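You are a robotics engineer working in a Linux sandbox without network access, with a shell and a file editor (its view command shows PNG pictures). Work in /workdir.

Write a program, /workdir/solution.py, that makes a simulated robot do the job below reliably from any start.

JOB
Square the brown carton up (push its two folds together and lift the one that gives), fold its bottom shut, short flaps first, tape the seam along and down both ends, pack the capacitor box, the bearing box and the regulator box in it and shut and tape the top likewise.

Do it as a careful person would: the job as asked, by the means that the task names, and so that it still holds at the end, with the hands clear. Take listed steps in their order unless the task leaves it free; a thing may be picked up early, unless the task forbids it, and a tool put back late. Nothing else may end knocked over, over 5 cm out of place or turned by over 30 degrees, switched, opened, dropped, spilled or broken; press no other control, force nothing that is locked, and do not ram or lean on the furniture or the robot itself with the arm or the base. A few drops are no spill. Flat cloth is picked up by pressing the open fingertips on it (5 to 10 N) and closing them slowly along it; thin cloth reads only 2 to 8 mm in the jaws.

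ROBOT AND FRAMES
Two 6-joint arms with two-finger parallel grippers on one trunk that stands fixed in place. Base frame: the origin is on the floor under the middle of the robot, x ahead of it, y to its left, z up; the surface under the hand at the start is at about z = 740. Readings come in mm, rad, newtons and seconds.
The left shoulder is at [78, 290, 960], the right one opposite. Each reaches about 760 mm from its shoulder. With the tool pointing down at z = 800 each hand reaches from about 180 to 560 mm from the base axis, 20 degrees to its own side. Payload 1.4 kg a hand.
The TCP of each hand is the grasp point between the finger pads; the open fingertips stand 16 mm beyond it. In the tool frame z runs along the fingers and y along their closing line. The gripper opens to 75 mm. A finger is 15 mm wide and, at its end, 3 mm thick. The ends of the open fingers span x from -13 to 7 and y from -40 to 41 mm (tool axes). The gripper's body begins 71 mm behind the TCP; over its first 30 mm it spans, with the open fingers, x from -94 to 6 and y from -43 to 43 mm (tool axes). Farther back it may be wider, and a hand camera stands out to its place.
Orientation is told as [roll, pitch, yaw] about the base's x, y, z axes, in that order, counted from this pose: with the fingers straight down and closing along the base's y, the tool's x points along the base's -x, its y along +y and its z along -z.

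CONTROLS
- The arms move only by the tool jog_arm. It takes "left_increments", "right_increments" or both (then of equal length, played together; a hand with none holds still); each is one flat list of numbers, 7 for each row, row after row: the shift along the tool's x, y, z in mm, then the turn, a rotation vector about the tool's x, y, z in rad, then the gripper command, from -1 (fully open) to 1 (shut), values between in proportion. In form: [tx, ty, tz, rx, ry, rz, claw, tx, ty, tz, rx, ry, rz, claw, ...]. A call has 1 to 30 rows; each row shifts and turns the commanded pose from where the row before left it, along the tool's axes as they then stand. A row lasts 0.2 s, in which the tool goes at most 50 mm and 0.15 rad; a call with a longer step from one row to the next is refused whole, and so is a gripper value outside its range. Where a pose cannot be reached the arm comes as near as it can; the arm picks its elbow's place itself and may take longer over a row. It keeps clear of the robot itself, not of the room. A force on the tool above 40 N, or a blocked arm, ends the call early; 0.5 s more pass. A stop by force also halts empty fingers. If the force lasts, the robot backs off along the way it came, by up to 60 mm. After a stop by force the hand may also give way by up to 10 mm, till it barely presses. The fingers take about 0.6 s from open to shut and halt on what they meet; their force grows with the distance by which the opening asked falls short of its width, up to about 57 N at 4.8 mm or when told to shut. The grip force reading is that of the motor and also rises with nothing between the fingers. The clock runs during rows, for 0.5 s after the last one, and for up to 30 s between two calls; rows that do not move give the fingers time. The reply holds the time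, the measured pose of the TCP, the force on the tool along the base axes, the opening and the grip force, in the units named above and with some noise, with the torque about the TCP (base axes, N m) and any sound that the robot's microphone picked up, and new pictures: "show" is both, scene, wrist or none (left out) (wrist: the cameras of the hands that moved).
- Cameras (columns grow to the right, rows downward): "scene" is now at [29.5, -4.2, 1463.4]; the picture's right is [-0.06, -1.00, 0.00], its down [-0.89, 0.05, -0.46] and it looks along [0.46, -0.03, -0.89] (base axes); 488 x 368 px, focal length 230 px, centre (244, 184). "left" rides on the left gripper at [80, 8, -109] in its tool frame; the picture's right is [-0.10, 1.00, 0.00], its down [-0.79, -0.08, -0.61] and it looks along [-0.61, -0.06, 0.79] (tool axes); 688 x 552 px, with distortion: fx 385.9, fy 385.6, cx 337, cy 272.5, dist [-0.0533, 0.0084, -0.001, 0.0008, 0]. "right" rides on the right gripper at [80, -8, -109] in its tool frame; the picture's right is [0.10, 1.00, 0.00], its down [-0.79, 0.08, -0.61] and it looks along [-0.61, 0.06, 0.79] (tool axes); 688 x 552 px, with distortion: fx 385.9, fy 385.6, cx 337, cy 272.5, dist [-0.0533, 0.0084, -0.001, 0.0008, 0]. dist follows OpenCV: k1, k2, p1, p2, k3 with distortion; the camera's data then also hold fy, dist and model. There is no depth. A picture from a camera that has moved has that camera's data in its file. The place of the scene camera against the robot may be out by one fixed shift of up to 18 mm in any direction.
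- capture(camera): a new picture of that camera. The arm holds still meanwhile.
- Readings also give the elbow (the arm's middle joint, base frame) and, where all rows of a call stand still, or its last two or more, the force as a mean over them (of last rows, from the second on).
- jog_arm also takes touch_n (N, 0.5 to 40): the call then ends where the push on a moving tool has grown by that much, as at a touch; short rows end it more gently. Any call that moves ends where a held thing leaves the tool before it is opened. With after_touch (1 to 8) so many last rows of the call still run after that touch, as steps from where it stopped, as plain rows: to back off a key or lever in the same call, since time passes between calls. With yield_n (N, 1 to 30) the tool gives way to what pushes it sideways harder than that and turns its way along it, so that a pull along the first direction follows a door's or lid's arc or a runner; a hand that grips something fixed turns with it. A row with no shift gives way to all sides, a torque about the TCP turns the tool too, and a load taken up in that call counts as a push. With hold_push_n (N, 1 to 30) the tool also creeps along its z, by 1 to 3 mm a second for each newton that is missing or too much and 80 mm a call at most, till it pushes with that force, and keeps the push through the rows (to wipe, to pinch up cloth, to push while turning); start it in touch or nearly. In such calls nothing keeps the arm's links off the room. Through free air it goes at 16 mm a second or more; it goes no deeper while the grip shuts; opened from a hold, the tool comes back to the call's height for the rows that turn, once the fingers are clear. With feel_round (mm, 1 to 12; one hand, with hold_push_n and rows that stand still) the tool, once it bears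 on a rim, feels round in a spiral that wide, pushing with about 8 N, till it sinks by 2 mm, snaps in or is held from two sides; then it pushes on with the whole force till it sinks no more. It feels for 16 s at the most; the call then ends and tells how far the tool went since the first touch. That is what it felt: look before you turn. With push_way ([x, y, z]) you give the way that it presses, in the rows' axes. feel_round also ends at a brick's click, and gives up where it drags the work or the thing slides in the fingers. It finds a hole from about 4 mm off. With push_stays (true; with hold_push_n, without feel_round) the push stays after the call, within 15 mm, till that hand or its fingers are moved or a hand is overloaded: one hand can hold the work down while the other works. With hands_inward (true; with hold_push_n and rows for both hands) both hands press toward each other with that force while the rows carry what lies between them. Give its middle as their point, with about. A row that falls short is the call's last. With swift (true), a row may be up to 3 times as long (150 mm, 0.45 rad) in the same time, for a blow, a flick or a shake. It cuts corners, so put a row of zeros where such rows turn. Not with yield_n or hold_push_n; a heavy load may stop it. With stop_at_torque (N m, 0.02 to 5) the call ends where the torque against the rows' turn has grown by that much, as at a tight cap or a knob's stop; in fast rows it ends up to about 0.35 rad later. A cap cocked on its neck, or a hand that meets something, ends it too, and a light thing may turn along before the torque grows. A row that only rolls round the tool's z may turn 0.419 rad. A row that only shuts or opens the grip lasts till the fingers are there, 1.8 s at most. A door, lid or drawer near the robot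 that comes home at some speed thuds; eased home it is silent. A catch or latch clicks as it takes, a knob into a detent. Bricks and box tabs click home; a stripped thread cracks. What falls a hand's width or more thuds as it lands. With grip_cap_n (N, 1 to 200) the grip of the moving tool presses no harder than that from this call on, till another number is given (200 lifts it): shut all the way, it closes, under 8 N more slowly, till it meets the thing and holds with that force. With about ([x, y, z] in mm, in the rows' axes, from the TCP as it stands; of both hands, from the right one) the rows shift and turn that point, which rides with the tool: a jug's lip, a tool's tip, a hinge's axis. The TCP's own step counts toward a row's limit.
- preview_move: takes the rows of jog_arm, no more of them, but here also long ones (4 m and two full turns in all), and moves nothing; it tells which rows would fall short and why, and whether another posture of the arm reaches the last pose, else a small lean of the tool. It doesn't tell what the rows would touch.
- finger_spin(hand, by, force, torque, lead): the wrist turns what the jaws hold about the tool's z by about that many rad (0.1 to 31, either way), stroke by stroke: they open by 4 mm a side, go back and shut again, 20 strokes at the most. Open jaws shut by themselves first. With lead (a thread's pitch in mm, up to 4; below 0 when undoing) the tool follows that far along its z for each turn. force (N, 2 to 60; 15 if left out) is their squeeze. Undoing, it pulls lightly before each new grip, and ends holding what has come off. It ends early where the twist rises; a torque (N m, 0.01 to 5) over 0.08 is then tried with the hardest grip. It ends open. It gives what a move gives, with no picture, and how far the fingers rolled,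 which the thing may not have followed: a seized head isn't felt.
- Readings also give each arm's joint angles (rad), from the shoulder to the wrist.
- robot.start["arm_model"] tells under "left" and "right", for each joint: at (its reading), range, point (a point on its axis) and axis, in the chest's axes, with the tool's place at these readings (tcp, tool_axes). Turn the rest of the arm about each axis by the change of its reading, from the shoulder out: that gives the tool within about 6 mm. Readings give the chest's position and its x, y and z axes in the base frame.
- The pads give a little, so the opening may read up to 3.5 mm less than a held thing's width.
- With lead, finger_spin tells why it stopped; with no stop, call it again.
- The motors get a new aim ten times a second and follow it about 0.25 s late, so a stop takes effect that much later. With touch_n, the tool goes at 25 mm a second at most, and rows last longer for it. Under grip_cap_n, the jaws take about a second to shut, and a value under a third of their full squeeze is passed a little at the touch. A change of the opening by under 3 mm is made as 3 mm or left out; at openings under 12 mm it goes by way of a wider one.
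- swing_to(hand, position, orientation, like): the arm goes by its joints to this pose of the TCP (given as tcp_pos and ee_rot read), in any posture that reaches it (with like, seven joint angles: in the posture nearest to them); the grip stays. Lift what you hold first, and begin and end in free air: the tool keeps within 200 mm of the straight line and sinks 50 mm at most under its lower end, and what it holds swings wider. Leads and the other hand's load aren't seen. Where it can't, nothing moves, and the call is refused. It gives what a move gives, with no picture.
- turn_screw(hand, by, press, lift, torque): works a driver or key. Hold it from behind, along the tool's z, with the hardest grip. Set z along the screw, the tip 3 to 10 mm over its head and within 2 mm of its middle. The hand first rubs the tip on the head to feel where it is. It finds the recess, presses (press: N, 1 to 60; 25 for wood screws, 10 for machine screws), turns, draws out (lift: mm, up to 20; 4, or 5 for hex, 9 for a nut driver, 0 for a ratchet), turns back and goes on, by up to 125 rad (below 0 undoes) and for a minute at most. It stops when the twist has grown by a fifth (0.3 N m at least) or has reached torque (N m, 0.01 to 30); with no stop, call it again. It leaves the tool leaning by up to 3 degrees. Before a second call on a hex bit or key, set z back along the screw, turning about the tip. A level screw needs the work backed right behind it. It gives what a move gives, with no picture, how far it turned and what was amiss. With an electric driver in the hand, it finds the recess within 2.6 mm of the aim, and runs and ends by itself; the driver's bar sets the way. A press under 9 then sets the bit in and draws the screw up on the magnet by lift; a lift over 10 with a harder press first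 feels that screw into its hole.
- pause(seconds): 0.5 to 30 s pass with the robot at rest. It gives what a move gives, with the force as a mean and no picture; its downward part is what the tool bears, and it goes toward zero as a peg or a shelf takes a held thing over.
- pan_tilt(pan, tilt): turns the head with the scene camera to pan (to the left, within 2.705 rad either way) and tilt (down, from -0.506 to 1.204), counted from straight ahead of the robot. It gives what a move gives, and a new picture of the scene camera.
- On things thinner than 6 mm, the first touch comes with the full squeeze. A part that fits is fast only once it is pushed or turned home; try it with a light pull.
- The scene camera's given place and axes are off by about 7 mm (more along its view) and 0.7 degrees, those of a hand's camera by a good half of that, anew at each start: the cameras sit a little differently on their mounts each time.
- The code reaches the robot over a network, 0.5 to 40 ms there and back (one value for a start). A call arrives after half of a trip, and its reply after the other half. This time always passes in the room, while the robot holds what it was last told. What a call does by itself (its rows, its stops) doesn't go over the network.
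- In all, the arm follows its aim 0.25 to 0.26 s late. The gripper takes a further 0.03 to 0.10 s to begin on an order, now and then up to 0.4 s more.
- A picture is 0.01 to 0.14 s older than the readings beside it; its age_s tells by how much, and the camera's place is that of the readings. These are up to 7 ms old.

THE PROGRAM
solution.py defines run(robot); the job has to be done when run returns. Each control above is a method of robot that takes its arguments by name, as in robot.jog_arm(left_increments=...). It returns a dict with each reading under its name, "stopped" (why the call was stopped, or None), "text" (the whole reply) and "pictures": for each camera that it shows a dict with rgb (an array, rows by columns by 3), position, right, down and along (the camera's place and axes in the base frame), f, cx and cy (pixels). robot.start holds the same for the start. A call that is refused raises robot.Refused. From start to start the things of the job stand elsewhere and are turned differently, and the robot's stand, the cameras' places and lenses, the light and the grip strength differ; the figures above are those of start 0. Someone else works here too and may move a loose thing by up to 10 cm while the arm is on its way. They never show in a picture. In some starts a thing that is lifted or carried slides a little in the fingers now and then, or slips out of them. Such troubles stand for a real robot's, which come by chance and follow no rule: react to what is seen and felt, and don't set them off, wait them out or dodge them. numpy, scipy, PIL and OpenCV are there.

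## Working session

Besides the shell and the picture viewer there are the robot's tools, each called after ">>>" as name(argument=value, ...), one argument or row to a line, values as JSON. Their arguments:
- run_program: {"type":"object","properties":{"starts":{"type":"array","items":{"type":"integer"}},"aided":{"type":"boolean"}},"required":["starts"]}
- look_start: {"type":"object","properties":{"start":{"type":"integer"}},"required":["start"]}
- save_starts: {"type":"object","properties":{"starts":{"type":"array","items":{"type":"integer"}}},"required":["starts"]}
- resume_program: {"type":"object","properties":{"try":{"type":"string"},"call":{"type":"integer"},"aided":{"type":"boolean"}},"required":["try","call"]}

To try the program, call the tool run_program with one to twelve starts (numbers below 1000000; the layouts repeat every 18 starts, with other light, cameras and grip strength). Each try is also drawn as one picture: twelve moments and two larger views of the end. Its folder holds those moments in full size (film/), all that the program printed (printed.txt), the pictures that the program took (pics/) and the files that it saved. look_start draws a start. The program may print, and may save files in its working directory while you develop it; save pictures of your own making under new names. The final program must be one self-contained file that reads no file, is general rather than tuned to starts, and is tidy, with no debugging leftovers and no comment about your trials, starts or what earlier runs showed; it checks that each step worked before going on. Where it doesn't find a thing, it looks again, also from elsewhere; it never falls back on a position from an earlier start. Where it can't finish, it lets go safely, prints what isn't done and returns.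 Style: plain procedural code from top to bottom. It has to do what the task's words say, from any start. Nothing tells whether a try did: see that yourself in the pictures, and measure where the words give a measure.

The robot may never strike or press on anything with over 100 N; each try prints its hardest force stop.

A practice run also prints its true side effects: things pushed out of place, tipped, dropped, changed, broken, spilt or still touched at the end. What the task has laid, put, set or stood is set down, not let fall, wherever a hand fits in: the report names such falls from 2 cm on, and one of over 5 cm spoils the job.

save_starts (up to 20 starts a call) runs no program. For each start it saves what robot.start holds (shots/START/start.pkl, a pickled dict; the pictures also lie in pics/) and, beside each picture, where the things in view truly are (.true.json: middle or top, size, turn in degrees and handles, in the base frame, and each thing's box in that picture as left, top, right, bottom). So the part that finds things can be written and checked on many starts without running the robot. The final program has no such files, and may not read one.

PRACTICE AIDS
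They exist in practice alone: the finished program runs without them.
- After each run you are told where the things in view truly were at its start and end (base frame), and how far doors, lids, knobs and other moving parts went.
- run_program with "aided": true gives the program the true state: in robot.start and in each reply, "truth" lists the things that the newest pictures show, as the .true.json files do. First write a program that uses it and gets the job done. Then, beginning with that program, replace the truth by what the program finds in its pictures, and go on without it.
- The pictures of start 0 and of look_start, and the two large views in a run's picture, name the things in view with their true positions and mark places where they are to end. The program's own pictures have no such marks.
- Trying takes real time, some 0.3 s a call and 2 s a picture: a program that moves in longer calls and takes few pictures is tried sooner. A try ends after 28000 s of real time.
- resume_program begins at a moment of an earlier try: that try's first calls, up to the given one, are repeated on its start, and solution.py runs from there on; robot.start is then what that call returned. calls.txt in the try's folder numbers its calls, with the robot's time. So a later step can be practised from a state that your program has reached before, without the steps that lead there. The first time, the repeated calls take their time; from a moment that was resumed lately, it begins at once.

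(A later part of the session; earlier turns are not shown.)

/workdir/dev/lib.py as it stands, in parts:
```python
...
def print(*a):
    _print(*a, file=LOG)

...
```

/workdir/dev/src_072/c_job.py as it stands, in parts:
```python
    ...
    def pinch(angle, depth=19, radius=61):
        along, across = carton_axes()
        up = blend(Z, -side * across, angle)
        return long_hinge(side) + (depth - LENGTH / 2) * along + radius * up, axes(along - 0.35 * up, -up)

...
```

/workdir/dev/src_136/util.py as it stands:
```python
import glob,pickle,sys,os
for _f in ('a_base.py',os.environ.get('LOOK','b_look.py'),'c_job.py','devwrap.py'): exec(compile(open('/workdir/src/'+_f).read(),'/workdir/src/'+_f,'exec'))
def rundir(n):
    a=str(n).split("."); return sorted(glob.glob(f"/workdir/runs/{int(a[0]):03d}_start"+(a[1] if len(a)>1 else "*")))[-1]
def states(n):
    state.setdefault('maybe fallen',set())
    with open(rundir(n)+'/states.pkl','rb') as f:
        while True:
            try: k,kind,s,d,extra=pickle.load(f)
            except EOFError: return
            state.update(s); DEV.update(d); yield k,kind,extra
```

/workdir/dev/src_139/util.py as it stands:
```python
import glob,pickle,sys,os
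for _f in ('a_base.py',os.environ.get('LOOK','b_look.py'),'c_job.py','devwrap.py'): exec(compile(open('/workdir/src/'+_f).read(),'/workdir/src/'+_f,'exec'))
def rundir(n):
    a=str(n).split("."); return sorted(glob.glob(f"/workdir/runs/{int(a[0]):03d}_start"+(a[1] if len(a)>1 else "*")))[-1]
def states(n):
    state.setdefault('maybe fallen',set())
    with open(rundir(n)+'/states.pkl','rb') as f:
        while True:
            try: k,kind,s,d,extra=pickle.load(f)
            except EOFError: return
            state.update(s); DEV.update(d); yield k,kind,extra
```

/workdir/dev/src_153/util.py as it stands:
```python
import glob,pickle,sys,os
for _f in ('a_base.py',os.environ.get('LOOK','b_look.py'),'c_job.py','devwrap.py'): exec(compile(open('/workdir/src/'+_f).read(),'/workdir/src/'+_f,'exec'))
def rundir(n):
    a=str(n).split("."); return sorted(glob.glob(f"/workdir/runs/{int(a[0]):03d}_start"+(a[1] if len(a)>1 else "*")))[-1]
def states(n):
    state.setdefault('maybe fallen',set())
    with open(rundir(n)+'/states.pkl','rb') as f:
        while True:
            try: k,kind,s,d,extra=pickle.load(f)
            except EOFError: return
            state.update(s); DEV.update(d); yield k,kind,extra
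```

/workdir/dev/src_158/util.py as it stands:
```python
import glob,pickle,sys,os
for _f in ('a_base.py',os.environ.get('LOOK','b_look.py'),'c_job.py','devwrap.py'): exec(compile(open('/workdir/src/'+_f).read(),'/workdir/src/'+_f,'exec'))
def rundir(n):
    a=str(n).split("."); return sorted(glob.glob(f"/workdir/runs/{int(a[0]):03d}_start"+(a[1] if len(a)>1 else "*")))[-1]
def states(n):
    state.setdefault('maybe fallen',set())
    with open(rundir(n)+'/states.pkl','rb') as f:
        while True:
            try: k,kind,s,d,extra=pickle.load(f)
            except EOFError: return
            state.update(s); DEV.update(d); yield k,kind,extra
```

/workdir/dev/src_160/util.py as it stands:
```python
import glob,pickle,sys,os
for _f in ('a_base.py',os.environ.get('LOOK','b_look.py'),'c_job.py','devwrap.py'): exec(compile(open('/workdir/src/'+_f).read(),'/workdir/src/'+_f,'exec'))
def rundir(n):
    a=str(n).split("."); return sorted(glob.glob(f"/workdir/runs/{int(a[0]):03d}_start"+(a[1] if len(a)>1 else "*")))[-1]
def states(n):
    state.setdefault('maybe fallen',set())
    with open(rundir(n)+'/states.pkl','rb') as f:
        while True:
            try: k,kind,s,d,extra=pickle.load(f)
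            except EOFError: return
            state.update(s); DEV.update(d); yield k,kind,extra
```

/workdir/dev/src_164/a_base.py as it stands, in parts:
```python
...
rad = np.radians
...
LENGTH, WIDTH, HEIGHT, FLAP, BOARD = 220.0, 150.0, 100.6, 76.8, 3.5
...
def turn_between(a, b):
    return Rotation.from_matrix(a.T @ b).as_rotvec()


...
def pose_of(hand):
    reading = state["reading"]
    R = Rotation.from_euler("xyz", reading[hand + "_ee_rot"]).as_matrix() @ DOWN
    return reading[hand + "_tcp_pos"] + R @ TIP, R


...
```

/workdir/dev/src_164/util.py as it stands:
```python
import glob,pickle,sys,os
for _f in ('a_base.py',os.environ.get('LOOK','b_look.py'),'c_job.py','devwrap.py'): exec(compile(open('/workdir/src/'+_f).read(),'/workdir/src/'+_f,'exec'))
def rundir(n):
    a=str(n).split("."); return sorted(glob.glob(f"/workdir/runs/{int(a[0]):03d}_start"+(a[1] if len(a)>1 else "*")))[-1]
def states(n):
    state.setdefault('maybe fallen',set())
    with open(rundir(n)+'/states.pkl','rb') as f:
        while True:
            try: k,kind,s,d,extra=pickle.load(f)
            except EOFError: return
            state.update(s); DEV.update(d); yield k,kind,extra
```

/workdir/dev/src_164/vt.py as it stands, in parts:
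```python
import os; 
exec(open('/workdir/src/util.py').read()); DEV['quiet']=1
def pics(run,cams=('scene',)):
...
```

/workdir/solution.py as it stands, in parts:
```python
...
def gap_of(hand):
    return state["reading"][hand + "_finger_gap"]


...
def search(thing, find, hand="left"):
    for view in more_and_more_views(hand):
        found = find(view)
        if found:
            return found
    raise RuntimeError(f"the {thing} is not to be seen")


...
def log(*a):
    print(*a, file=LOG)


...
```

>>> resume_program(
  try="167_start293",
  call=415,
  aided=true,
)

```text
start 293: the program ran to its end; ended at 674 s after 34 calls; force stops 0; side effects: none; picture: runs/169_start293/film.png
truly, at the start (base frame, mm): brown carton middle [459.0, -12.0, 742.0], turned -102.0 degrees; capacitor box middle [323.0, 314.0, 758.0], turned -18.0 degrees; brown carton inside top [415.0, -3.0, 818.0], turned -102.0 degrees; bearing box middle [309.0, 151.0, 754.0], turned 96.0 degrees; regulator box middle [514.0, 247.0, 762.0], turned 131.0 degrees; brown carton back bottom flap middle [342.0, -141.0, 751.0], turned to 0.0 degrees (shut 90.0, open 0.0); brown carton front bottom flap middle [372.0, 6.0, 742.0], turned to 0.0 degrees (shut 90.0, open 0.0); brown carton left bottom flap middle [383.0, 39.0, 748.0], turned to 0.0 degrees (shut 90.0, open 0.0); brown carton back wall middle [429.0, -159.0, 751.0], turned to 178.0 degrees (shut 90.0, open 0.0); brown carton left wall middle [466.0, 22.0, 748.0], turned to 2.0 degrees (shut 90.0, open 0.0); brown carton back top flap middle [516.0, -177.0, 751.0], turned to 0.0 degrees (shut 90.0, open 0.0); brown carton front top flap middle [546.0, -30.0, 742.0], turned to 0.0 degrees (shut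 90.0, open 0.0); brown carton left top flap middle [549.0, 5.0, 748.0], turned to 0.0 degrees (shut 90.0, open 0.0)
truly, at the end (base frame, mm): brown carton middle [365.0, -71.0, 866.0], turned -86.0 degrees; capacitor box middle [323.0, 314.0, 758.0], turned -18.0 degrees; brown carton inside top [441.0, -66.0, 911.0], turned -86.0 degrees; bearing box middle [391.0, 399.0, 754.0], turned -178.0 degrees; regulator box middle [282.0, 405.0, 762.0], turned -178.0 degrees; red tape gun middle [398.0, -532.0, 769.0], turned 29.0 degrees; brown carton left wall middle [433.0, 43.0, 866.0], turned to 87.5 degrees (shut 90.0, open 0.0); brown carton left bottom flap middle [435.0, 5.0, 910.0], turned to 94.5 degrees (shut 90.0, open 0.0); brown carton left top flap middle [433.0, 43.0, 782.0], turned to 0.0 degrees (shut 90.0, open 0.0); brown carton right bottom flap middle [448.0, -143.0, 907.0], turned to 99.7 degrees (shut 90.0, open 0.0)
truly, parts that move: brown carton back bottom flap turns from 90 (shut) to 0 (open) degrees: 0 at the start, -6.4 to 90.6 on the way, 90.5 at the end; brown carton front bottom flap turns from 90 (shut) to 0 (open) degrees: 0 at the start, -3.5 to 90.5 on the way, 90.4 at the end; brown carton left bottom flap turns from 90 (shut) to 0 (open) degrees: 0 at the start, 0 to 172 on the way, 94.5 at the end; brown carton back wall turns from 90 (shut) to 0 (open) degrees: 178 at the start, 45.5 to 178 on the way, 92.5 at the end; brown carton left wall turns from 90 (shut) to 0 (open) degrees: 2 at the start, 2 to 134.5 on the way, 87.5 at the end; brown carton back top flap turns from 90 (shut) to 0 (open) degrees: 0 at the start, -0.4 to 5.9 on the way, 0.4 at the end; brown carton front top flap turns from 90 (shut) to 0 (open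) degrees: 0 at the start, -3.5 to 1.9 on the way, -0.4 at the end; brown carton left top flap turns from 90 (shut) to 0 (open) degrees: 0 at the start, 0 to 0 on the way, 0 at the end
```

```bash
cd /workdir/src && NODRY=1 ./mk
```

```text
(no output)
```

>>> run_program(
  starts=[293,149,127,146,206,285],
  aided=true,
)

```text
start 293: the program ran to its end; ended at 912 s after 609 calls; force stops 0; side effects: none; picture: runs/170_start293/film.png
truly, at the start (base frame, mm): brown carton middle [459.0, -12.0, 742.0], turned -102.0 degrees; capacitor box middle [323.0, 314.0, 758.0], turned -18.0 degrees; brown carton inside top [415.0, -3.0, 818.0], turned -102.0 degrees; bearing box middle [309.0, 151.0, 754.0], turned 96.0 degrees; regulator box middle [514.0, 247.0, 762.0], turned 131.0 degrees; brown carton back bottom flap middle [342.0, -141.0, 751.0], turned to 0.0 degrees (shut 90.0, open 0.0); brown carton front bottom flap middle [372.0, 6.0, 742.0], turned to 0.0 degrees (shut 90.0, open 0.0); brown carton left bottom flap middle [383.0, 39.0, 748.0], turned to 0.0 degrees (shut 90.0, open 0.0); brown carton back wall middle [429.0, -159.0, 751.0], turned to 178.0 degrees (shut 90.0, open 0.0); brown carton left wall middle [466.0, 22.0, 748.0], turned to 2.0 degrees (shut 90.0, open 0.0); brown carton back top flap middle [516.0, -177.0, 751.0], turned to 0.0 degrees (shut 90.0, open 0.0); brown carton front top flap middle [546.0, -30.0, 742.0], turned to 0.0 degrees (shut 90.0, open 0.0); brown carton left top flap middle [549.0, 5.0, 748.0], turned to 0.0 degrees (shut 90.0, open 0.0)
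truly, at the end (base frame, mm): brown carton middle [514.0, -59.0, 792.0], turned -85.0 degrees; red tape gun middle [525.0, -475.0, 769.0], turned 10.0 degrees; brown carton left wall middle [427.0, 43.0, 792.0], turned to 87.4 degrees (shut 90.0, open 0.0); brown carton left top flap middle [432.0, 5.0, 834.0], turned to 97.7 degrees (shut 90.0, open 0.0); brown carton right wall middle [447.0, -180.0, 792.0], turned to 87.4 degrees (shut 90.0, open 0.0)
truly, parts that move: brown carton back bottom flap turns from 90 (shut) to 0 (open) degrees: 0 at the start, -6.2 to 90.5 on the way, 90 at the end; brown carton front bottom flap turns from 90 (shut) to 0 (open) degrees: 0 at the start, -2.5 to 90.5 on the way, 90.1 at the end; brown carton left bottom flap turns from 90 (shut) to 0 (open) degrees: 0 at the start, 0 to 172 on the way, 89.8 at the end; brown carton back wall turns from 90 (shut) to 0 (open) degrees: 178 at the start, 45.5 to 178 on the way, 92.6 at the end; brown carton left wall turns from 90 (shut) to 0 (open) degrees: 2 at the start, 2 to 134.5 on the way, 87.4 at the end; brown carton back top flap turns from 90 (shut) to 0 (open) degrees: 0 at the start, -3.7 to 90.5 on the way, 90.4 at the end; brown carton front top flap turns from 90 (shut) to 0 (open) degrees: 0 at the start, -6.1 to 90.5 on the way, 90.5 at the end; brown carton left top flap turns from 90 (shut) to 0 (open) degrees: 0 at the start, -0.8 to 172 on the way, 97.7 at the end

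start 149: the program ran to its end; ended at 1012 s after 677 calls; force stops 0; side effects: none; picture: runs/170_start149/film.png
truly, at the start (base frame, mm): brown carton middle [459.0, -12.0, 742.0], turned -102.0 degrees; capacitor box middle [323.0, 314.0, 758.0], turned -18.0 degrees; brown carton inside top [415.0, -3.0, 818.0], turned -102.0 degrees; bearing box middle [310.0, 151.0, 754.0], turned 96.0 degrees; regulator box middle [514.0, 247.0, 762.0], turned 131.0 degrees; brown carton back bottom flap middle [342.0, -141.0, 751.0], turned to 0.0 degrees (shut 90.0, open 0.0); brown carton front bottom flap middle [372.0, 5.0, 742.0], turned to 0.0 degrees (shut 90.0, open 0.0); brown carton back wall middle [429.0, -159.0, 751.0], turned to 178.0 degrees (shut 90.0, open 0.0); brown carton left bottom flap middle [383.0, 39.0, 748.0], turned to 0.0 degrees (shut 90.0, open 0.0); brown carton left wall middle [466.0, 22.0, 748.0], turned to 2.0 degrees (shut 90.0, open 0.0); brown carton back top flap middle [516.0, -177.0, 751.0], turned to 0.0 degrees (shut 90.0, open 0.0); brown carton front top flap middle [546.0, -30.0, 742.0], turned to 0.0 degrees (shut 90.0, open 0.0); brown carton left top flap middle [549.0, 5.0, 748.0], turned to 0.0 degrees (shut 90.0, open 0.0)
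truly, at the end (base frame, mm): brown carton middle [514.0, -61.0, 792.0], turned -87.0 degrees; red tape gun middle [522.0, -471.0, 769.0], turned 9.0 degrees; brown carton left wall middle [431.0, 43.0, 792.0], turned to 87.4 degrees (shut 90.0, open 0.0); brown carton left top flap middle [434.0, 6.0, 834.0], turned to 97.4 degrees (shut 90.0, open 0.0); brown carton right wall middle [444.0, -180.0, 792.0], turned to 87.4 degrees (shut 90.0, open 0.0)
truly, parts that move: brown carton back bottom flap turns from 90 (shut) to 0 (open) degrees: 0 at the start, -6.1 to 90.5 on the way, 90 at the end; brown carton front bottom flap turns from 90 (shut) to 0 (open) degrees: 0 at the start, -5.6 to 90.4 on the way, 90.2 at the end; brown carton back wall turns from 90 (shut) to 0 (open) degrees: 178 at the start, 46 to 178 on the way, 92.6 at the end; brown carton left bottom flap turns from 90 (shut) to 0 (open) degrees: 0 at the start, 0 to 172 on the way, 91.8 at the end; brown carton left wall turns from 90 (shut) to 0 (open) degrees: 2 at the start, 2 to 134 on the way, 87.4 at the end; brown carton back top flap turns from 90 (shut) to 0 (open) degrees: 0 at the start, -2.8 to 90.5 on the way, 90.4 at the end; brown carton front top flap turns from 90 (shut) to 0 (open) degrees: 0 at the start, -5.9 to 90.5 on the way, 90.5 at the end; brown carton left top flap turns from 90 (shut) to 0 (open) degrees: 0 at the start, -0.5 to 172 on the way, 97.4 at the end

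start 127: the program ran to its end; ended at 983 s after 675 calls; force stops 0; side effects: none; picture: runs/170_start127/film.png
truly, at the start (base frame, mm): brown carton middle [445.0, -152.0, 742.0], turned -88.0 degrees; capacitor box middle [353.0, 257.0, 758.0], turned 151.0 degrees; brown carton inside top [401.0, -153.0, 818.0], turned -88.0 degrees; bearing box middle [486.0, 185.0, 754.0], turned -122.0 degrees; regulator box middle [378.0, 42.0, 762.0], turned 155.0 degrees; brown carton front bottom flap middle [356.0, -155.0, 742.0], turned to 0.0 degrees (shut 90.0, open 0.0); brown carton back bottom flap middle [361.0, -304.0, 751.0], turned to 0.0 degrees (shut 90.0, open 0.0); brown carton left bottom flap middle [359.0, -119.0, 748.0], turned to 0.0 degrees (shut 90.0, open 0.0); brown carton back wall middle [450.0, -301.0, 751.0], turned to 178.0 degrees (shut 90.0, open 0.0); brown carton left wall middle [444.0, -116.0, 748.0], turned to 2.0 degrees (shut 90.0, open 0.0); brown carton front top flap middle [534.0, -149.0, 742.0], turned to 0.0 degrees (shut 90.0, open 0.0); brown carton back top flap middle [539.0, -298.0, 751.0], turned to 0.0 degrees (shut 90.0, open 0.0); brown carton left top flap middle [529.0, -114.0, 748.0], turned to 0.0 degrees (shut 90.0, open 0.0); red tape gun middle [467.0, -522.0, 769.0], turned 9.0 degrees
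truly, at the end (base frame, mm): brown carton middle [519.0, -74.0, 792.0], turned -91.0 degrees; red tape gun middle [473.0, -529.0, 769.0], turned 11.0 degrees; brown carton left wall middle [443.0, 36.0, 792.0], turned to 87.4 degrees (shut 90.0, open 0.0); brown carton right wall middle [440.0, -188.0, 792.0], turned to 87.4 degrees (shut 90.0, open 0.0)
truly, parts that move: brown carton front bottom flap turns from 90 (shut) to 0 (open) degrees: 0 at the start, -7.8 to 90.3 on the way, 90.1 at the end; brown carton back bottom flap turns from 90 (shut) to 0 (open) degrees: 0 at the start, -6.1 to 90.4 on the way, 90.1 at the end; brown carton left bottom flap turns from 90 (shut) to 0 (open) degrees: 0 at the start, 0 to 170.2 on the way, 89.7 at the end; brown carton back wall turns from 90 (shut) to 0 (open) degrees: 178 at the start, 45 to 178 on the way, 92.6 at the end; brown carton left wall turns from 90 (shut) to 0 (open) degrees: 2 at the start, 2 to 135 on the way, 87.4 at the end; brown carton front top flap turns from 90 (shut) to 0 (open) degrees: 0 at the start, -4.4 to 90.3 on the way, 90.2 at the end; brown carton back top flap turns from 90 (shut) to 0 (open) degrees: 0 at the start, -5.3 to 90.5 on the way, 90.5 at the end; brown carton left top flap turns from 90 (shut) to 0 (open) degrees: 0 at the start, 0 to 172 on the way, 93.2 at the end

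start 146: the program ran to its end; ended at 909 s after 606 calls; force stops 0; side effects: none; picture: runs/170_start146/film.png
truly, at the start (base frame, mm): brown carton middle [472.0, -201.0, 742.0], turned -88.0 degrees; capacitor box middle [511.0, -22.0, 758.0], turned 82.0 degrees; brown carton inside top [428.0, -202.0, 818.0], turned -88.0 degrees; bearing box middle [266.0, 55.0, 754.0], turned 83.0 degrees; regulator box middle [365.0, -45.0, 762.0], turned -175.0 degrees; brown carton back bottom flap middle [388.0, -353.0, 751.0], turned to 0.0 degrees (shut 90.0, open 0.0); brown carton front bottom flap middle [384.0, -203.0, 742.0], turned to 0.0 degrees (shut 90.0, open 0.0); brown carton left bottom flap middle [386.0, -168.0, 748.0], turned to 0.0 degrees (shut 90.0, open 0.0); brown carton back wall middle [476.0, -351.0, 751.0], turned to 178.0 degrees (shut 90.0, open 0.0); brown carton left wall middle [471.0, -166.0, 748.0], turned to 2.0 degrees (shut 90.0, open 0.0); brown carton back top flap middle [565.0, -348.0, 751.0], turned to 0.0 degrees (shut 90.0, open 0.0); brown carton front top flap middle [561.0, -198.0, 742.0], turned to 0.0 degrees (shut 90.0, open 0.0); brown carton left top flap middle [556.0, -163.0, 748.0], turned to 0.0 degrees (shut 90.0, open 0.0); red tape gun middle [414.0, -621.0, 769.0], turned 24.0 degrees; carton leaflet middle [745.0, -143.0, 873.0], turned -100.0 degrees
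truly, at the end (base frame, mm): brown carton middle [510.0, -79.0, 792.0], turned -91.0 degrees; red tape gun middle [410.0, -613.0, 769.0], turned 29.0 degrees; brown carton left wall middle [435.0, 31.0, 792.0], turned to 87.7 degrees (shut 90.0, open 0.0)
truly, parts that move: brown carton back bottom flap turns from 90 (shut) to 0 (open) degrees: 0 at the start, -5.5 to 90.4 on the way, 90.2 at the end; brown carton front bottom flap turns from 90 (shut) to 0 (open) degrees: 0 at the start, -7.6 to 90.5 on the way, 90.1 at the end; brown carton left bottom flap turns from 90 (shut) to 0 (open) degrees: 0 at the start, 0 to 172 on the way, 89.7 at the end; brown carton back wall turns from 90 (shut) to 0 (open) degrees: 178 at the start, 45 to 178 on the way, 92.3 at the end; brown carton left wall turns from 90 (shut) to 0 (open) degrees: 2 at the start, 2 to 135 on the way, 87.7 at the end; brown carton back top flap turns from 90 (shut) to 0 (open) degrees: 0 at the start, -8.6 to 90.4 on the way, 90.3 at the end; brown carton front top flap turns from 90 (shut) to 0 (open) degrees: 0 at the start, -4.3 to 90.3 on the way, 90.3 at the end; brown carton left top flap turns from 90 (shut) to 0 (open) degrees: 0 at the start, -1.5 to 168.2 on the way, 90 at the end

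start 206: the program ran to its end; ended at 1356 s after 851 calls; force stops 0; side effects: spares back top is still touched; pk gun is still touched; picture: runs/170_start206/film.png
truly, at the start (base frame, mm): brown carton middle [539.0, -193.0, 742.0], turned -103.0 degrees; capacitor box middle [351.0, -29.0, 758.0], turned 142.0 degrees; brown carton inside top [496.0, -183.0, 818.0], turned -103.0 degrees; bearing box middle [372.0, 69.0, 754.0], turned 58.0 degrees; regulator box middle [543.0, 102.0, 762.0], turned -100.0 degrees; brown carton front bottom flap middle [453.0, -173.0, 742.0], turned to 0.0 degrees (shut 90.0, open 0.0); brown carton left bottom flap middle [464.0, -140.0, 748.0], turned to 0.0 degrees (shut 90.0, open 0.0); brown carton back bottom flap middle [418.0, -319.0, 751.0], turned to 0.0 degrees (shut 90.0, open 0.0); brown carton right bottom flap middle [414.0, -354.0, 744.0], turned to -0.0 degrees (shut 90.0, open 0.0); brown carton left wall middle [547.0, -159.0, 748.0], turned to 2.0 degrees (shut 90.0, open 0.0); brown carton back wall middle [505.0, -339.0, 751.0], turned to 178.0 degrees (shut 90.0, open 0.0); brown carton left top flap middle [630.0, -179.0, 748.0], turned to 0.0 degrees (shut 90.0, open 0.0); brown carton front top flap middle [626.0, -214.0, 742.0], turned to 0.0 degrees (shut 90.0, open 0.0); brown carton back top flap middle [591.0, -360.0, 751.0], turned to 0.0 degrees (shut 90.0, open 0.0)
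truly, at the end (base frame, mm): brown carton middle [481.0, -217.0, 792.0], turned -58.0 degrees; brown carton back top flap middle [378.0, -288.0, 868.0], turned to 48.7 degrees (shut 90.0, open 0.0); brown carton left top flap middle [379.0, -197.0, 840.0], turned to 88.5 degrees (shut 90.0, open 0.0); red tape gun middle [458.0, -546.0, 937.0], turned -41.0 degrees; brown carton back wall middle [354.0, -303.0, 792.0], turned to 92.2 degrees (shut 90.0, open 0.0); brown carton front top flap middle [457.0, -232.0, 869.0], turned to 47.7 degrees (shut 90.0, open 0.0); brown carton left wall middle [358.0, -165.0, 792.0], turned to 87.8 degrees (shut 90.0, open 0.0); brown carton right top flap middle [455.0, -323.0, 840.0], turned to 88.6 degrees (shut 90.0, open 0.0); brown carton right wall middle [477.0, -355.0, 792.0], turned to 87.8 degrees (shut 90.0, open 0.0)
truly, parts that move: brown carton front bottom flap turns from 90 (shut) to 0 (open) degrees: 0 at the start, -11 to 90.3 on the way, 90.1 at the end; brown carton left bottom flap turns from 90 (shut) to 0 (open) degrees: 0 at the start, 0 to 164.5 on the way, 89.8 at the end; brown carton back bottom flap turns from 90 (shut) to 0 (open) degrees: 0 at the start, -3.6 to 90.3 on the way, 90.1 at the end; brown carton right bottom flap turns from 90 (shut) to 0 (open) degrees: -0 at the start, -0.1 to 156.5 on the way, 89.7 at the end; brown carton left wall turns from 90 (shut) to 0 (open) degrees: 2 at the start, 2 to 135 on the way, 87.8 at the end; brown carton back wall turns from 90 (shut) to 0 (open) degrees: 178 at the start, 45 to 178 on the way, 92.2 at the end; brown carton left top flap turns from 90 (shut) to 0 (open) degrees: 0 at the start, -4.1 to 163 on the way, 88.5 at the end; brown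 carton front top flap turns from 90 (shut) to 0 (open) degrees: 0 at the start, -2.3 to 83.2 on the way, 47.7 at the end

start 285: the program ran to its end; ended at 967 s after 641 calls; force stops 0; side effects: none; picture: runs/170_start285/film.png
truly, at the start (base frame, mm): brown carton middle [350.0, 5.0, 742.0], turned -85.0 degrees; capacitor box middle [532.0, 264.0, 758.0], turned 0.0 degrees; brown carton inside top [306.0, 2.0, 818.0], turned -85.0 degrees; bearing box middle [614.0, 100.0, 754.0], turned 90.0 degrees; regulator box middle [438.0, 223.0, 762.0], turned 109.0 degrees; brown carton front bottom flap middle [262.0, -2.0, 742.0], turned to 0.0 degrees (shut 90.0, open 0.0); brown carton back bottom flap middle [274.0, -151.0, 751.0], turned to 0.0 degrees (shut 90.0, open 0.0); brown carton left bottom flap middle [263.0, 33.0, 748.0], turned to 0.0 degrees (shut 90.0, open 0.0); brown carton back wall middle [362.0, -144.0, 751.0], turned to 178.0 degrees (shut 90.0, open 0.0); brown carton left wall middle [348.0, 40.0, 748.0], turned to 2.0 degrees (shut 90.0, open 0.0); brown carton front top flap middle [439.0, 12.0, 742.0], turned to 0.0 degrees (shut 90.0, open 0.0); brown carton back top flap middle [451.0, -137.0, 751.0], turned to 0.0 degrees (shut 90.0, open 0.0); brown carton left top flap middle [432.0, 47.0, 748.0], turned to 0.0 degrees (shut 90.0, open 0.0)
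truly, at the end (base frame, mm): brown carton middle [515.0, -64.0, 792.0], turned -88.0 degrees; red tape gun middle [531.0, -499.0, 769.0], turned 28.0 degrees; brown carton left wall middle [435.0, 43.0, 792.0], turned to 87.4 degrees (shut 90.0, open 0.0); brown carton left top flap middle [438.0, 5.0, 834.0], turned to 97.8 degrees (shut 90.0, open 0.0)
truly, parts that move: brown carton front bottom flap turns from 90 (shut) to 0 (open) degrees: 0 at the start, -8.2 to 90.5 on the way, 90.1 at the end; brown carton back bottom flap turns from 90 (shut) to 0 (open) degrees: 0 at the start, -5.5 to 90.5 on the way, 90.2 at the end; brown carton left bottom flap turns from 90 (shut) to 0 (open) degrees: 0 at the start, 0 to 172 on the way, 89.8 at the end; brown carton back wall turns from 90 (shut) to 0 (open) degrees: 178 at the start, 45 to 178 on the way, 92.6 at the end; brown carton left wall turns from 90 (shut) to 0 (open) degrees: 2 at the start, 2 to 135 on the way, 87.4 at the end; brown carton front top flap turns from 90 (shut) to 0 (open) degrees: 0 at the start, -5.3 to 90.5 on the way, 90.5 at the end; brown carton back top flap turns from 90 (shut) to 0 (open) degrees: 0 at the start, -3.7 to 90.5 on the way, 90.4 at the end; brown carton left top flap turns from 90 (shut) to 0 (open) degrees: 0 at the start, 0 to 172 on the way, 97.8 at the end
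```

```bash
cd /workdir && cp dev/final_164.py solution.py; python3 dev/landing.py 170; grep -n "== tape the top" runs/170_start206/log.txt | cut -c1-80; awk '/== tape the top/{f=1} f' runs/170_start206/log.txt | grep -v " roll " | cut -c1-190 | head -60
```

```text
170.127 edge -3 | free -30/-14 x-136 | 3N -28/-11 -31/-12 x-126 | 7N -34/-14 -46/-30 -63/-48 | moved 26
170.127 edge -4 | free -35/-18 -37/-21 x-127 | 3N -33/-14 x-125 | 7N -35/-15 -47/-28 -61/-43 | moved 8
170.146 edge 1 | free -27/-18 -28/-19 x-131 | 3N -26/-19 x-125 | 7N -31/-27 -46/-39 -59/-53 | moved 6
170.146 edge 1 | free -30/-24 x-136 | 3N -22/-19 -28/-23 x-127 | 7N -34/-31 -46/-41 -58/-54 | moved 3
170.149 edge -5 | free -30/-10 -34/-15 x-134 | 3N -33/-12 x-126 | 7N -35/-11 -47/-26 -63/-41 | moved 9
170.149 edge -7 | free -37/-15 x-136 | 3N -29/-5 -31/-8 -37/-14 x-126 | 7N -43/-21 -51/-28 -66/-42 | moved 0
170.206 edge 2 | free -25/-18 x-138 | 3N -21/-15 -27/-23 x-127 | 7N -33/-30 -47/-45 -56/-52 | moved 5
170.285 edge -3 | free -30/-15 -35/-19 x-135 | 3N -30/-12 x-124 | 7N -36/-21 -45/-29 -60/-45 | moved 3
170.285 edge -3 | free -33/-19 -34/-20 x-138 | 3N -28/-13 -29/-15 x-126 | 7N -37/-24 -48/-35 -60/-46 | moved 0
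170.293 edge -4 | free -29/-10 -31/-13 x-138 | 3N -28/-8 -32/-13 x-127 | 7N -38/-17 -49/-29 -62/-41 | moved 9
170.293 edge -5 | free -34/-15 x-139 | 3N -27/-5 -32/-11 x-125 | 7N -40/-19 -50/-29 -64/-42 | moved 0
118:  494 == tape the top t=763 real=885 | w=88 tb=28 tf=48 tl=88 tr=88 [ 386. -
  494 == tape the top t=763 real=885 | w=88 tb=28 tf=48 tl=88 tr=88 [ 386. -274.  792.] yaw -65
  513 offset tape gun right [ 8.  9. -6.] [ 2. -2. -1.] 0.69 [ 406. -268.]
  517 gun held [11. -1. -5.]
  522 offset carton left [-1.  2. -4.] [5. 1. 2.] 0.86 [ 405. -268.]
  529 pressed [ -3.  -24.6   4.1] | w=88 tb=40 tf=48 tl=88 tr=88 [ 413. -263.  792.] yaw -58
  v carton 530 None
  531 filled -1 0.21 | w=88 tb=40 tf=48 tl=88 tr=88 [ 413. -263.  792.] yaw -58
  531 filled 1 0.91 | w=88 tb=40 tf=48 tl=88 tr=88 [ 413. -263.  792.] yaw -58
  531 !! the long flaps did not shut 43.2 21.8 | w=88 tb=40 tf=48 tl=88 tr=88 [ 413. -263.  792.] yaw -58
  558 offset tape gun right [ 9.  9. -6.] [ 2. -3. -2.] 0.68 [ 409. -266.]
  563 gun held [ 9. -2. -5.]
  568 offset carton left [-1.  1. -6.] [5. 1. 2.] 0.86 [ 409. -266.]
  575 pressed [ -1.6 -28.2   3.6] | w=88 tb=41 tf=48 tl=88 tr=88 [ 419. -261.  792.] yaw -60
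  v carton 576 None
  577 filled -1 0.22 | w=88 tb=41 tf=48 tl=88 tr=88 [ 419. -261.  792.] yaw -60
  577 filled 1 0.95 | w=88 tb=41 tf=48 tl=88 tr=88 [ 419. -261.  792.] yaw -60
  577 !! the long flaps did not shut 42.8 21.8 | w=88 tb=41 tf=48 tl=88 tr=88 [ 419. -261.  792.] yaw -60
  ## 581 ['stopped in row 4 (left hand): the held thing left the tool; the commanded pose is now the measured one']
  599 offset tape gun right [  5.   7. -10.] [ 3. -3. -2.] 0.93 [ 419. -260.]
  600 at handle [ 1. -3.  5.] [-1.  0. -0.] | w=88 tb=28 tf=48 tl=88 tr=88 [ 419. -260.  792.] yaw -60
  616 offset tape gun right [ 7.  9. -7.] [ 2. -2. -2.] 0.69 [ 410. -266.]
  619 gun held [10. -2. -5.]
  624 offset carton left [ 1.  1. -6.] [5. 1. 2.] 0.85 [ 410. -266.]
  631 pressed [ -5.9 -27.7   4.5] | w=88 tb=41 tf=48 tl=88 tr=88 [ 421. -260.  792.] yaw -58
  v carton 632 None
  633 filled -1 0.2 | w=88 tb=41 tf=48 tl=88 tr=88 [ 421. -260.  792.] yaw -58
  633 filled 1 0.95 | w=88 tb=41 tf=48 tl=88 tr=88 [ 421. -260.  792.] yaw -58
  633 !! the long flaps did not shut 43.2 21.8 | w=88 tb=41 tf=48 tl=88 tr=88 [ 421. -260.  792.] yaw -58
  ## 637 ['stopped in row 4 (left hand): the held thing left the tool; the commanded pose is now the measured one']
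  655 offset tape gun right [  6.   9. -10.] [ 2. -2. -2.] 0.92 [ 420. -260.]
  656 at handle [ 3. -2.  5.] [-1.  0. -0.] | w=88 tb=28 tf=48 tl=88 tr=88 [ 420. -260.  792.] yaw -59
  672 offset tape gun right [ 7. 10. -6.] [ 2. -2. -3.] 0.68 [ 409. -264.]
  676 gun held [12. -2. -4.]
  681 offset carton left [ 0.  2. -5.] [5. 1. 2.] 0.86 [ 409. -264.]
  ## 688 ['stopped in row 10 (left hand): the held thing left the tool; the commanded pose is now the measured one']
  689 pressed [ -1.5 -27.3   3.7] | w=88 tb=42 tf=48 tl=88 tr=88 [ 418. -258.  792.] yaw -58
  v carton 690 None
  691 filled -1 0.16 | w=88 tb=42 tf=48 tl=88 tr=88 [ 418. -258.  792.] yaw -58
  691 filled 1 0.93 | w=88 tb=42 tf=48 tl=88 tr=88 [ 418. -258.  792.] yaw -58
  691 !! the long flaps did not shut 43.5 21.8 | w=88 tb=42 tf=48 tl=88 tr=88 [ 418. -258.  792.] yaw -58
  719 offset tape gun right [ 9. 11. -7.] [ 2. -2. -1.] 0.68 [ 411. -264.]
  723 gun held [11. -1. -5.]
  728 offset carton left [-0.  2. -6.] [5. 2. 2.] 0.85 [ 411. -264.]
  735 pressed [ -5.1 -27.5   5. ] | w=88 tb=41 tf=48 tl=88 tr=88 [ 422. -258.  792.] yaw -59
  v carton 736 None
  737 filled -1 0.21 | w=88 tb=41 tf=48 tl=88 tr=88 [ 422. -258.  792.] yaw -59
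  737 filled 1 0.95 | w=88 tb=41 tf=48 tl=88 tr=88 [ 422. -258.  792.] yaw -59
  737 !! the long flaps did not shut 43.2 21.8 | w=88 tb=41 tf=48 tl=88 tr=88 [ 422. -258.  792.] yaw -59
  ## 741 ['stopped in row 4 (left hand): the held thing left the tool; the commanded pose is now the measured one']
  759 offset tape gun right [ 6.  7. -9.] [ 3. -2. -2.] 0.91 [ 423. -258.]
  760 at handle [-0. -2.  5.] [-1.  0. -0.] | w=88 tb=28 tf=48 tl=88 tr=88 [ 423. -258.  792.] yaw -59
  776 offset tape gun right [ 7.  9. -7.] [ 3. -1. -2.] 0.68 [ 411. -265.]
  779 gun held [11. -1. -4.]
  784 offset carton left [-2.  1. -5.] [5. 1. 2.] 0.84 [ 411. -265.]
  792 pressed [ -6.6 -26.3   2.7] | w=88 tb=41 tf=48 tl=88 tr=88 [ 422. -259.  792.] yaw -59
  v carton 793 None
  794 filled -1 0.18 | w=88 tb=41 tf=48 tl=88 tr=88 [ 421. -259.  792.] yaw -59
  794 filled 1 0.95 | w=88 tb=41 tf=48 tl=88 tr=88 [ 421. -259.  792.] yaw -59
  794 !! the long flaps did not shut 42.8 21.8 | w=88 tb=41 tf=48 tl=88 tr=88 [ 421. -259.  792.] yaw -59
  ## 798 ['stopped in row 4 (left hand): the held thing left the tool; the commanded pose is now the measured one']
```

```bash
cd /workdir && sed -n 96,118p runs/170_start206/log.txt | cut -c1-230; grep -n -A62 "^def flap_pinch" src/c_job.py | cut -d- -f2- ; ls runs/170_start206/c04[7-9]*.png runs/170_start206/c05[0-3]*.png | xargs -n1 basename | tr '\n' ' '; grep -h "== tape the" runs/1[2-7]*/log.txt | grep -o " [tb][bf]=[0-9]*" | grep -v "=9[0-9]\|=8[0-9]\|=[0-9]$" | cut -d= -f2 | sort -n | uniq -c | tr '\n' ';' | tr -s ' '
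```

```text
  371 offset carton left [-1. 13. -7.] [3. 1. 1.] 0.79 [351.  -3.]
  v capacitor box 374 f386 [-1. 14.  2.] (75, 36, 36)
  374 room [-2. 31.] [7. 9.] | w=87  [351.  -3. 792.] yaw -84 cap [  9. -28. -53.] 1/3 bea [  7. -34.  17.] -2/0
  377 down [ 3.7 -0.5  2.5] | w=87 tl=-2 [350.   5. 792.] yaw -84 cap [  9. -28. -53.] 1/3 bea [  6. -34.  17.] -2/0
  380 spread | w=87  [350.   5. 792.] yaw -84 cap [  9. -28. -57.] 1/4 bea [  7. -34.  51.] -1/0
  383 room [40. 33.] [1. 4.] | w=87  [350.   5. 792.] yaw -84 cap [  9. -28. -56.] 1/4 bea [  7. -34.  52.] -1/0
  391 again [ 4. -0.  0.] | w=87  [350.   5. 792.] yaw -84 cap [  9. -28. -56.] 1/4
  392 held regulator box [-1. -1.  1.]
  397 offset carton left [-2. 14. -8.] [3. 0. 1.] 0.51 [350.   5.]
  402 down [ 3.4 -1.3  4.4] | w=87 tl=-4 [350.   6. 792.] yaw -84 cap [  8. -28. -56.] 1/4 reg [  1. -19.   1.] -2/5 bea [  7. -34.  51.] -1/0
  407 == fold the short flaps of the top t=623 real=666 | w=87  [349.   9. 792.] yaw -84 cap [  9. -28. -57.] 1/3 reg [  2. -25.   2.] -2/3 bea [  7. -35.  52.] -0/0
  416 offset carton right [ 0.  7. -2.] [1. 5. 0.] 0.67 [364. -15.]
  429 folded right 179 5 | w=87 tb=-7 tr=168 [364. -15. 792.] yaw -90 cap [  8. -28. -55.] 1/3 reg [  2. -24.   3.] -1/3 bea [  7. -34.  52.] -0/0
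  444 offset carton left [-3. -7. -7.] [ 1.  3. -4.] 0.72 [366. -14.]
  457 folded left 179 5 | w=87 tb=-9 tl=163 tr=88 [369. -16. 792.] yaw -91 cap [  7. -28. -55.] 2/3 reg [  2. -24.   3.] -1/3
  463 == take the tape gun for the top t=695 real=769 | w=87 tl=87 [369. -15. 792.] yaw -90
  466 offset tape gun right [ 7.  9. -6.] [ 2. -2. -2.] 0.68 [369. -15.]
  470 gun held [11. -1. -5.]
  472 == fold the far long flap of the top t=712 real=785 | w=87 tl=87 [369. -15. 792.] yaw -90 cap [  7. -28. -56.] 1/3 reg [  1. -24.   3.] -1/3
  479 rolled [ 4.6 -0.6 -1.6] | w=88 tf=83 tl=90 tr=89 [ 409. -186.  792.] yaw -84 cap [  7. -28. -56.] 1/3 reg [ -1. -24.   4.] -2/3
  483 == fold the near long flap of the top t=738 real=838 | w=88 tf=46 tl=88 tr=88 [ 410. -188.  792.] yaw -84 cap [  7. -28. -56.] 1/3 reg [ -1. -24.   4.] -2/3
  490 rolled [ 2.8 -0.9  2.5] | w=88 tb=51 tf=59 tl=89 tr=89 [ 388. -271.  796.] yaw -66 cap [  7. -29. -56.] 2/5 reg [ -1. -25.   4.] -2/5
  494 == tape the top t=763 real=885 | w=88 tb=28 tf=48 tl=88 tr=88 [ 386. -274.  792.] yaw -65
428:def flap_pinch(side, depth, radius, angle):
    """The left hand at the left end of a long flap that is bent by an angle."""
    along, across = carton_axes()
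    up = blend(Z, -side * across, angle)
    swing = turn(max(rad(-88) - state["carton"]["yaw"], 0) * Z)
    return long_hinge(side) + (depth - LENGTH / 2) * along + radius * up, swing @ axes(along - 0.35 * up, -up)


def roll_long_flap(side, depth, radius):
    """Slides the carton by the pinched flap and rolls that over its hinge, or back up where it does not go down."""
    carton, pinch = state["carton"], partial(flap_pinch, side, depth, radius)
    state["holding"].add("left")
    carton.update(FAR_CREASE_SITE if side > 0 else TAPE_SITE)
    along = carton_axes()[0]
    carton["at"] = carton["at"] + max(PINCH_DEPTH - depth, 0) * along
    move({"left": [pinch(2)]}, step=20, spin=0.08)
    bearing = long_hinge(side) - 30 * along
    move({"left": [loaded("left", pinch(angle), -7 * Z, bearing, side * min(angle / 40, 0.35) * along)
                   for angle in (3, 3, 10, 20, 35, 50, 65, 82)]}, step=10, spin=0.1)
    note("rolled", np.degrees(turn_between(pinch(82)[1], pose_of("left")[1])))
    if np.linalg.norm(turn_between(pinch(82)[1], pose_of("left")[1])) > rad(10):
        move({"left": [pinch(angle) for angle in (50, 25, 0, -15, 0)]}, step=12)
        return 0.0
    ask("pause", seconds=6)
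    move({"left": [pinch(65), pinch(CREASED)]}, step=12)
    return CREASED


def crease_long_flap(name):
    """Pinches the left end of a long flap and folds it down, so that it stays leaning over the carton."""
    look_at_carton()
    flaps, side = state["carton"]["flaps"], 1 if name == "far" else -1
    if flaps[name]:
        return
    if clearance(hand_spheres("left", flap_pinch(side, -30, 60, 0), 45), *TRUNK) < 25:
        rest_gun()
        slide_carton(FAR_CREASE_SITE)
    move({"left": route("left", flap_pinch(side, -40, 100, 0)) + [flap_pinch(side, -30, 60, 0)]}, opening=45)
    confirm_carton()

    # Fingers that miss the flap go deeper; those that butt on the other flap's edge take it nearer to its hinge.
    depth, radius = PINCH_DEPTH, 58
    for _ in range(3):
        move({"left": [flap_pinch(side, depth, radius, 0)]}, step=20)
        if grip("left", 0, grip_cap_n=200) < 1:
            depth += 13
        else:
            flaps[name] = roll_long_flap(side, depth, radius)
            depth, radius = depth - 6, 48
        grip("left", 30)
        if flaps[name]:
            break
    move({"left": [shifted(flap_pinch(side, -27, 60, flaps[name]), 8 * X)]})
    require(flaps[name], f"the {name} long flap did not fold")


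# ---------------------------------------------------------------- the tape gun

def gun_grasp(place, yaw):
    return place + turn(yaw * Z) @ GUN_GRASP[0], turn(yaw * Z) @ GUN_GRASP[1]


def gun_near(place, yaw):
c0473_scene.png c0475_scene.png c0484_scene.png c0486_scene.png c0495_scene.png c0503_scene.png c0504_scene.png c0506_scene.png c0510_scene.png c0511_scene.png c0513_right.png c0521_scene.png c0522_left.png c0530_scene.png c0531_left.png  1 28; 3 40; 14 41; 13 42; 21 43; 9 44; 22 45; 23 46; 8 47; 4 48;
```

```bash
cd /workdir && python3 - <<'E'
import cv2,numpy as np
d='runs/170_start206/'
ims=[]
for n in ('c0484_scene','c0486_scene','c0495_scene','c0522_left','c0531_left'):
    im=cv2.imread(d+n+'.png'); im=im[90:250,180:380] if 'scene' in n else im[::-1,::-1]
    ims.append(cv2.resize(im,(310,248),interpolation=cv2.INTER_CUBIC))
cv2.imwrite('pics/s.png',np.hstack(ims))
E
cd src && LOG= ./tr 170.206 485-494 l | cut -c1-200 | sed 's/cap.*//'; grep -h "rolled" ../runs/1[2-7]*/log.txt | sed 's/cap.*//' | grep "[tb]b=[1-9][0-9]" | sed 's/ *[0-9]* rolled//; s/| w=[0-9]*//; s/ [tb][lr]=[0-9]*//g' | awk '{$1=$1};1' | sort -t= -k2 -n | head -12; grep -h "rolled" ../runs/1[2-7]*/log.txt | wc -l
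```

```text
  485 l [326. -62. 909.] rel [-135.  -71.  169.] F [0. 1. 1.] g 44.5 | w=88 tf=46 tl=88 tr=88 [ 410. -189.  792.] yaw -84 
  487 l [ 329. -107.  903.] rel [-89. -72. 163.] F [-3.  3.  1.] g 44.5 | w=88 tf=46 tl=88 tr=88 [ 410. -189.  792.] yaw -84 
  488 l [ 330. -108.  904.] rel [-88. -72. 164.] F [-2.  3.  1.] g 2.7 | w=88 tb=-2 tf=46 tl=88 tr=88 [ 410. -189.  792.] yaw -84 
  489 l [ 302. -223.  906.] rel [-85. -69. 166.] F [-0.  6.  2.] g 2.4 | w=88 tf=46 tl=88 tr=88 [ 408. -253.  793.] yaw -55 
  490 l [ 344. -200.  876.] rel [-83. -11. 136.] F [-2.  4. 16.] g 7.1 | w=88 tb=51 tf=59 tl=89 tr=89 [ 388. -271.  796.] yaw -66 
  492 l [ 333. -213.  901.] rel [-79. -20. 161.] F [ 1. -0.  0.] g 2.7 | w=88 tb=38 tf=48 tl=88 tr=88 [ 386. -275.  798.] yaw -64 tilt [-3. 87.  0.] 
  493 l [ 329. -211.  890.] rel [-81. -24. 150.] F [-0. -0. -1.] g 29.6 | w=88 tb=28 tf=48 tl=88 tr=88 [ 386. -274.  792.] yaw -64 
  494 l [ 307. -172.  882.] rel [-126.  -28.  142.] F [ 1. -2. -0.] g 29.6 | w=88 tb=28 tf=48 tl=88 tr=88 [ 386. -274.  792.] yaw -65 
[ 0.3 0.7 -0.6] bb=43 bf=84 [ 420. -255. 866.] yaw -54
[ 0.4 0.8 -0.4] bb=43 bf=84 [ 414. -260. 867.] yaw -57
[ 0.4 1.2 -0.9] bb=43 bf=84 [ 418. -257. 866.] yaw -55
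[ 0.6 1.2 -0.1] bb=43 bf=83 [ 416. -255. 866.] yaw -55
[0.6 0.3 0.3] bb=43 bf=82 [ 419. -252. 866.] yaw -54
[ 1.1 1.2 -0.2] bb=44 bf=81 tf=3 [ 425. -254. 866.] yaw -53
[0.2 0.5 0.1] bb=44 bf=83 [ 411. -255. 866.] yaw -54
[1.6 1.1 0.4] bb=44 bf=82 [ 417. -266. 866.] yaw -56
[1.7 0.6 0.5] bb=44 bf=82 [ 421. -261. 866.] yaw -56
[ 1.2 1.2 -0.3] bb=45 bf=81 tf=2 [ 426. -254. 866.] yaw -53
[-1.5 -0.2 -0.9] bb=45 bf=82 tf=6 [ 410. -260. 866.] yaw -51
[-1.5 0.4 -1.2] bb=45 bf=82 tf=3 [ 412. -265. 866.] yaw -52
118
```

View /workdir/pics/s.png

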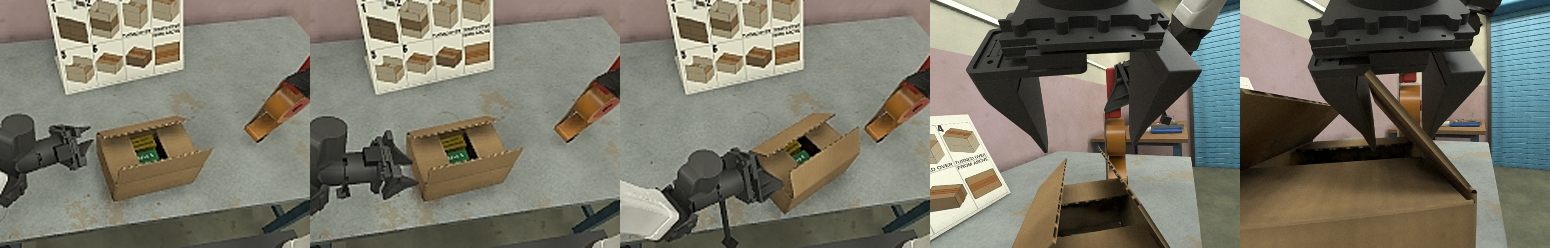

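```bash
cd /workdir && cmp solution.py dev/final_164.py; cat > /tmp/gaps.py <<'E'
exec(open('/workdir/src/util.py').read())
out=[]
for f in sorted(glob.glob('/workdir/runs/1[12-7]*/log.txt')):
    L={int(l.split()[0]):l for l in open(f) if ' rolled [' in l}
    if not L: continue
    name=f.split('/')[3].replace('_start','.')
    try:
        for k,kind,extra in states(name):
            if k in L and kind=='jog_arm':
                a=[int(x) for x in re.findall(r' [tb][bf]=(-?\d+)',L[k])]; a=[x for x in a if x<89]
                e=np.linalg.norm([float(x) for x in re.search(r'rolled \[(.*?)\]',L[k])[1].split()])
                out.append((max(a),gap_of('left'),round(e,1),name))
            if k>max(L): break
    except Exception as ex: pass
good=[o for o in out if o[0]>=76]
print(len(good),'good gaps',np.percentile([o[1] for o in good],[0,5,50,95,99,100]),'err',np.percentile([o[2] for o in good],[50,95,100]))
print(sorted(o for o in out if o[0]<76))
E
python3 /tmp/gaps.py
```

```text
207 good gaps [2.1 2.3 2.6 3.  3.2 3.2] err [2.2 4.9 5.5]
[(59, 7.1, np.float64(3.9), '170.206')]
```

```bash
cd /workdir/src && ./sub c_job.py <<'E'
    if np.linalg.norm(turn_between(pinch(82)[1], pose_of("left")[1])) > rad(10):
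===>
    if np.linalg.norm(turn_between(pinch(82)[1], pose_of("left")[1])) > rad(10) or gap_of("left") > BOARD + 1:
E
NODRY=1 ./mk 2 170.206 483
```

```text
(no output)
```

>>> resume_program(
  try="170_start206",
  call=483,
  aided=true,
)

```text
start 206: the program ran to its end; ended at 1135 s after 247 calls; force stops 0; side effects: pk gun is still touched; picture: runs/171_start206/film.png
truly, at the start (base frame, mm): brown carton middle [539.0, -193.0, 742.0], turned -103.0 degrees; capacitor box middle [351.0, -29.0, 758.0], turned 142.0 degrees; brown carton inside top [496.0, -183.0, 818.0], turned -103.0 degrees; bearing box middle [372.0, 69.0, 754.0], turned 58.0 degrees; regulator box middle [543.0, 102.0, 762.0], turned -100.0 degrees; brown carton front bottom flap middle [453.0, -173.0, 742.0], turned to 0.0 degrees (shut 90.0, open 0.0); brown carton left bottom flap middle [464.0, -140.0, 748.0], turned to 0.0 degrees (shut 90.0, open 0.0); brown carton back bottom flap middle [418.0, -319.0, 751.0], turned to 0.0 degrees (shut 90.0, open 0.0); brown carton right bottom flap middle [414.0, -354.0, 744.0], turned to -0.0 degrees (shut 90.0, open 0.0); brown carton left wall middle [547.0, -159.0, 748.0], turned to 2.0 degrees (shut 90.0, open 0.0); brown carton back wall middle [505.0, -339.0, 751.0], turned to 178.0 degrees (shut 90.0, open 0.0); brown carton left top flap middle [630.0, -179.0, 748.0], turned to 0.0 degrees (shut 90.0, open 0.0); brown carton front top flap middle [626.0, -214.0, 742.0], turned to 0.0 degrees (shut 90.0, open 0.0); brown carton back top flap middle [591.0, -360.0, 751.0], turned to 0.0 degrees (shut 90.0, open 0.0)
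truly, at the end (base frame, mm): brown carton middle [479.0, -229.0, 792.0], turned -52.0 degrees; red tape gun middle [464.0, -533.0, 937.0], turned -30.0 degrees; brown carton right top flap middle [464.0, -338.0, 839.0], turned to 90.0 degrees (shut 90.0, open 0.0); brown carton right wall middle [488.0, -367.0, 792.0], turned to 87.9 degrees (shut 90.0, open 0.0); brown carton back top flap middle [391.0, -304.0, 843.0], turned to 90.3 degrees (shut 90.0, open 0.0); brown carton back wall middle [360.0, -328.0, 792.0], turned to 92.1 degrees (shut 90.0, open 0.0); brown carton front top flap middle [448.0, -253.0, 843.0], turned to 90.3 degrees (shut 90.0, open 0.0); brown carton left top flap middle [375.0, -219.0, 839.0], turned to 90.0 degrees (shut 90.0, open 0.0); brown carton left wall middle [351.0, -190.0, 792.0], turned to 87.9 degrees (shut 90.0, open 0.0)
truly, parts that move: brown carton front bottom flap turns from 90 (shut) to 0 (open) degrees: 0 at the start, -11 to 90.3 on the way, 90 at the end; brown carton left bottom flap turns from 90 (shut) to 0 (open) degrees: 0 at the start, 0 to 164.5 on the way, 89.7 at the end; brown carton back bottom flap turns from 90 (shut) to 0 (open) degrees: 0 at the start, -3.6 to 90.3 on the way, 90 at the end; brown carton right bottom flap turns from 90 (shut) to 0 (open) degrees: -0 at the start, -0.1 to 156.5 on the way, 89.7 at the end; brown carton left wall turns from 90 (shut) to 0 (open) degrees: 2 at the start, 2 to 135 on the way, 87.9 at the end; brown carton back wall turns from 90 (shut) to 0 (open) degrees: 178 at the start, 45 to 178 on the way, 92.1 at the end; brown carton left top flap turns from 90 (shut) to 0 (open) degrees: 0 at the start, -4.1 to 163 on the way, 90 at the end; brown carton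 front top flap turns from 90 (shut) to 0 (open) degrees: 0 at the start, -2.3 to 90.3 on the way, 90.3 at the end
```

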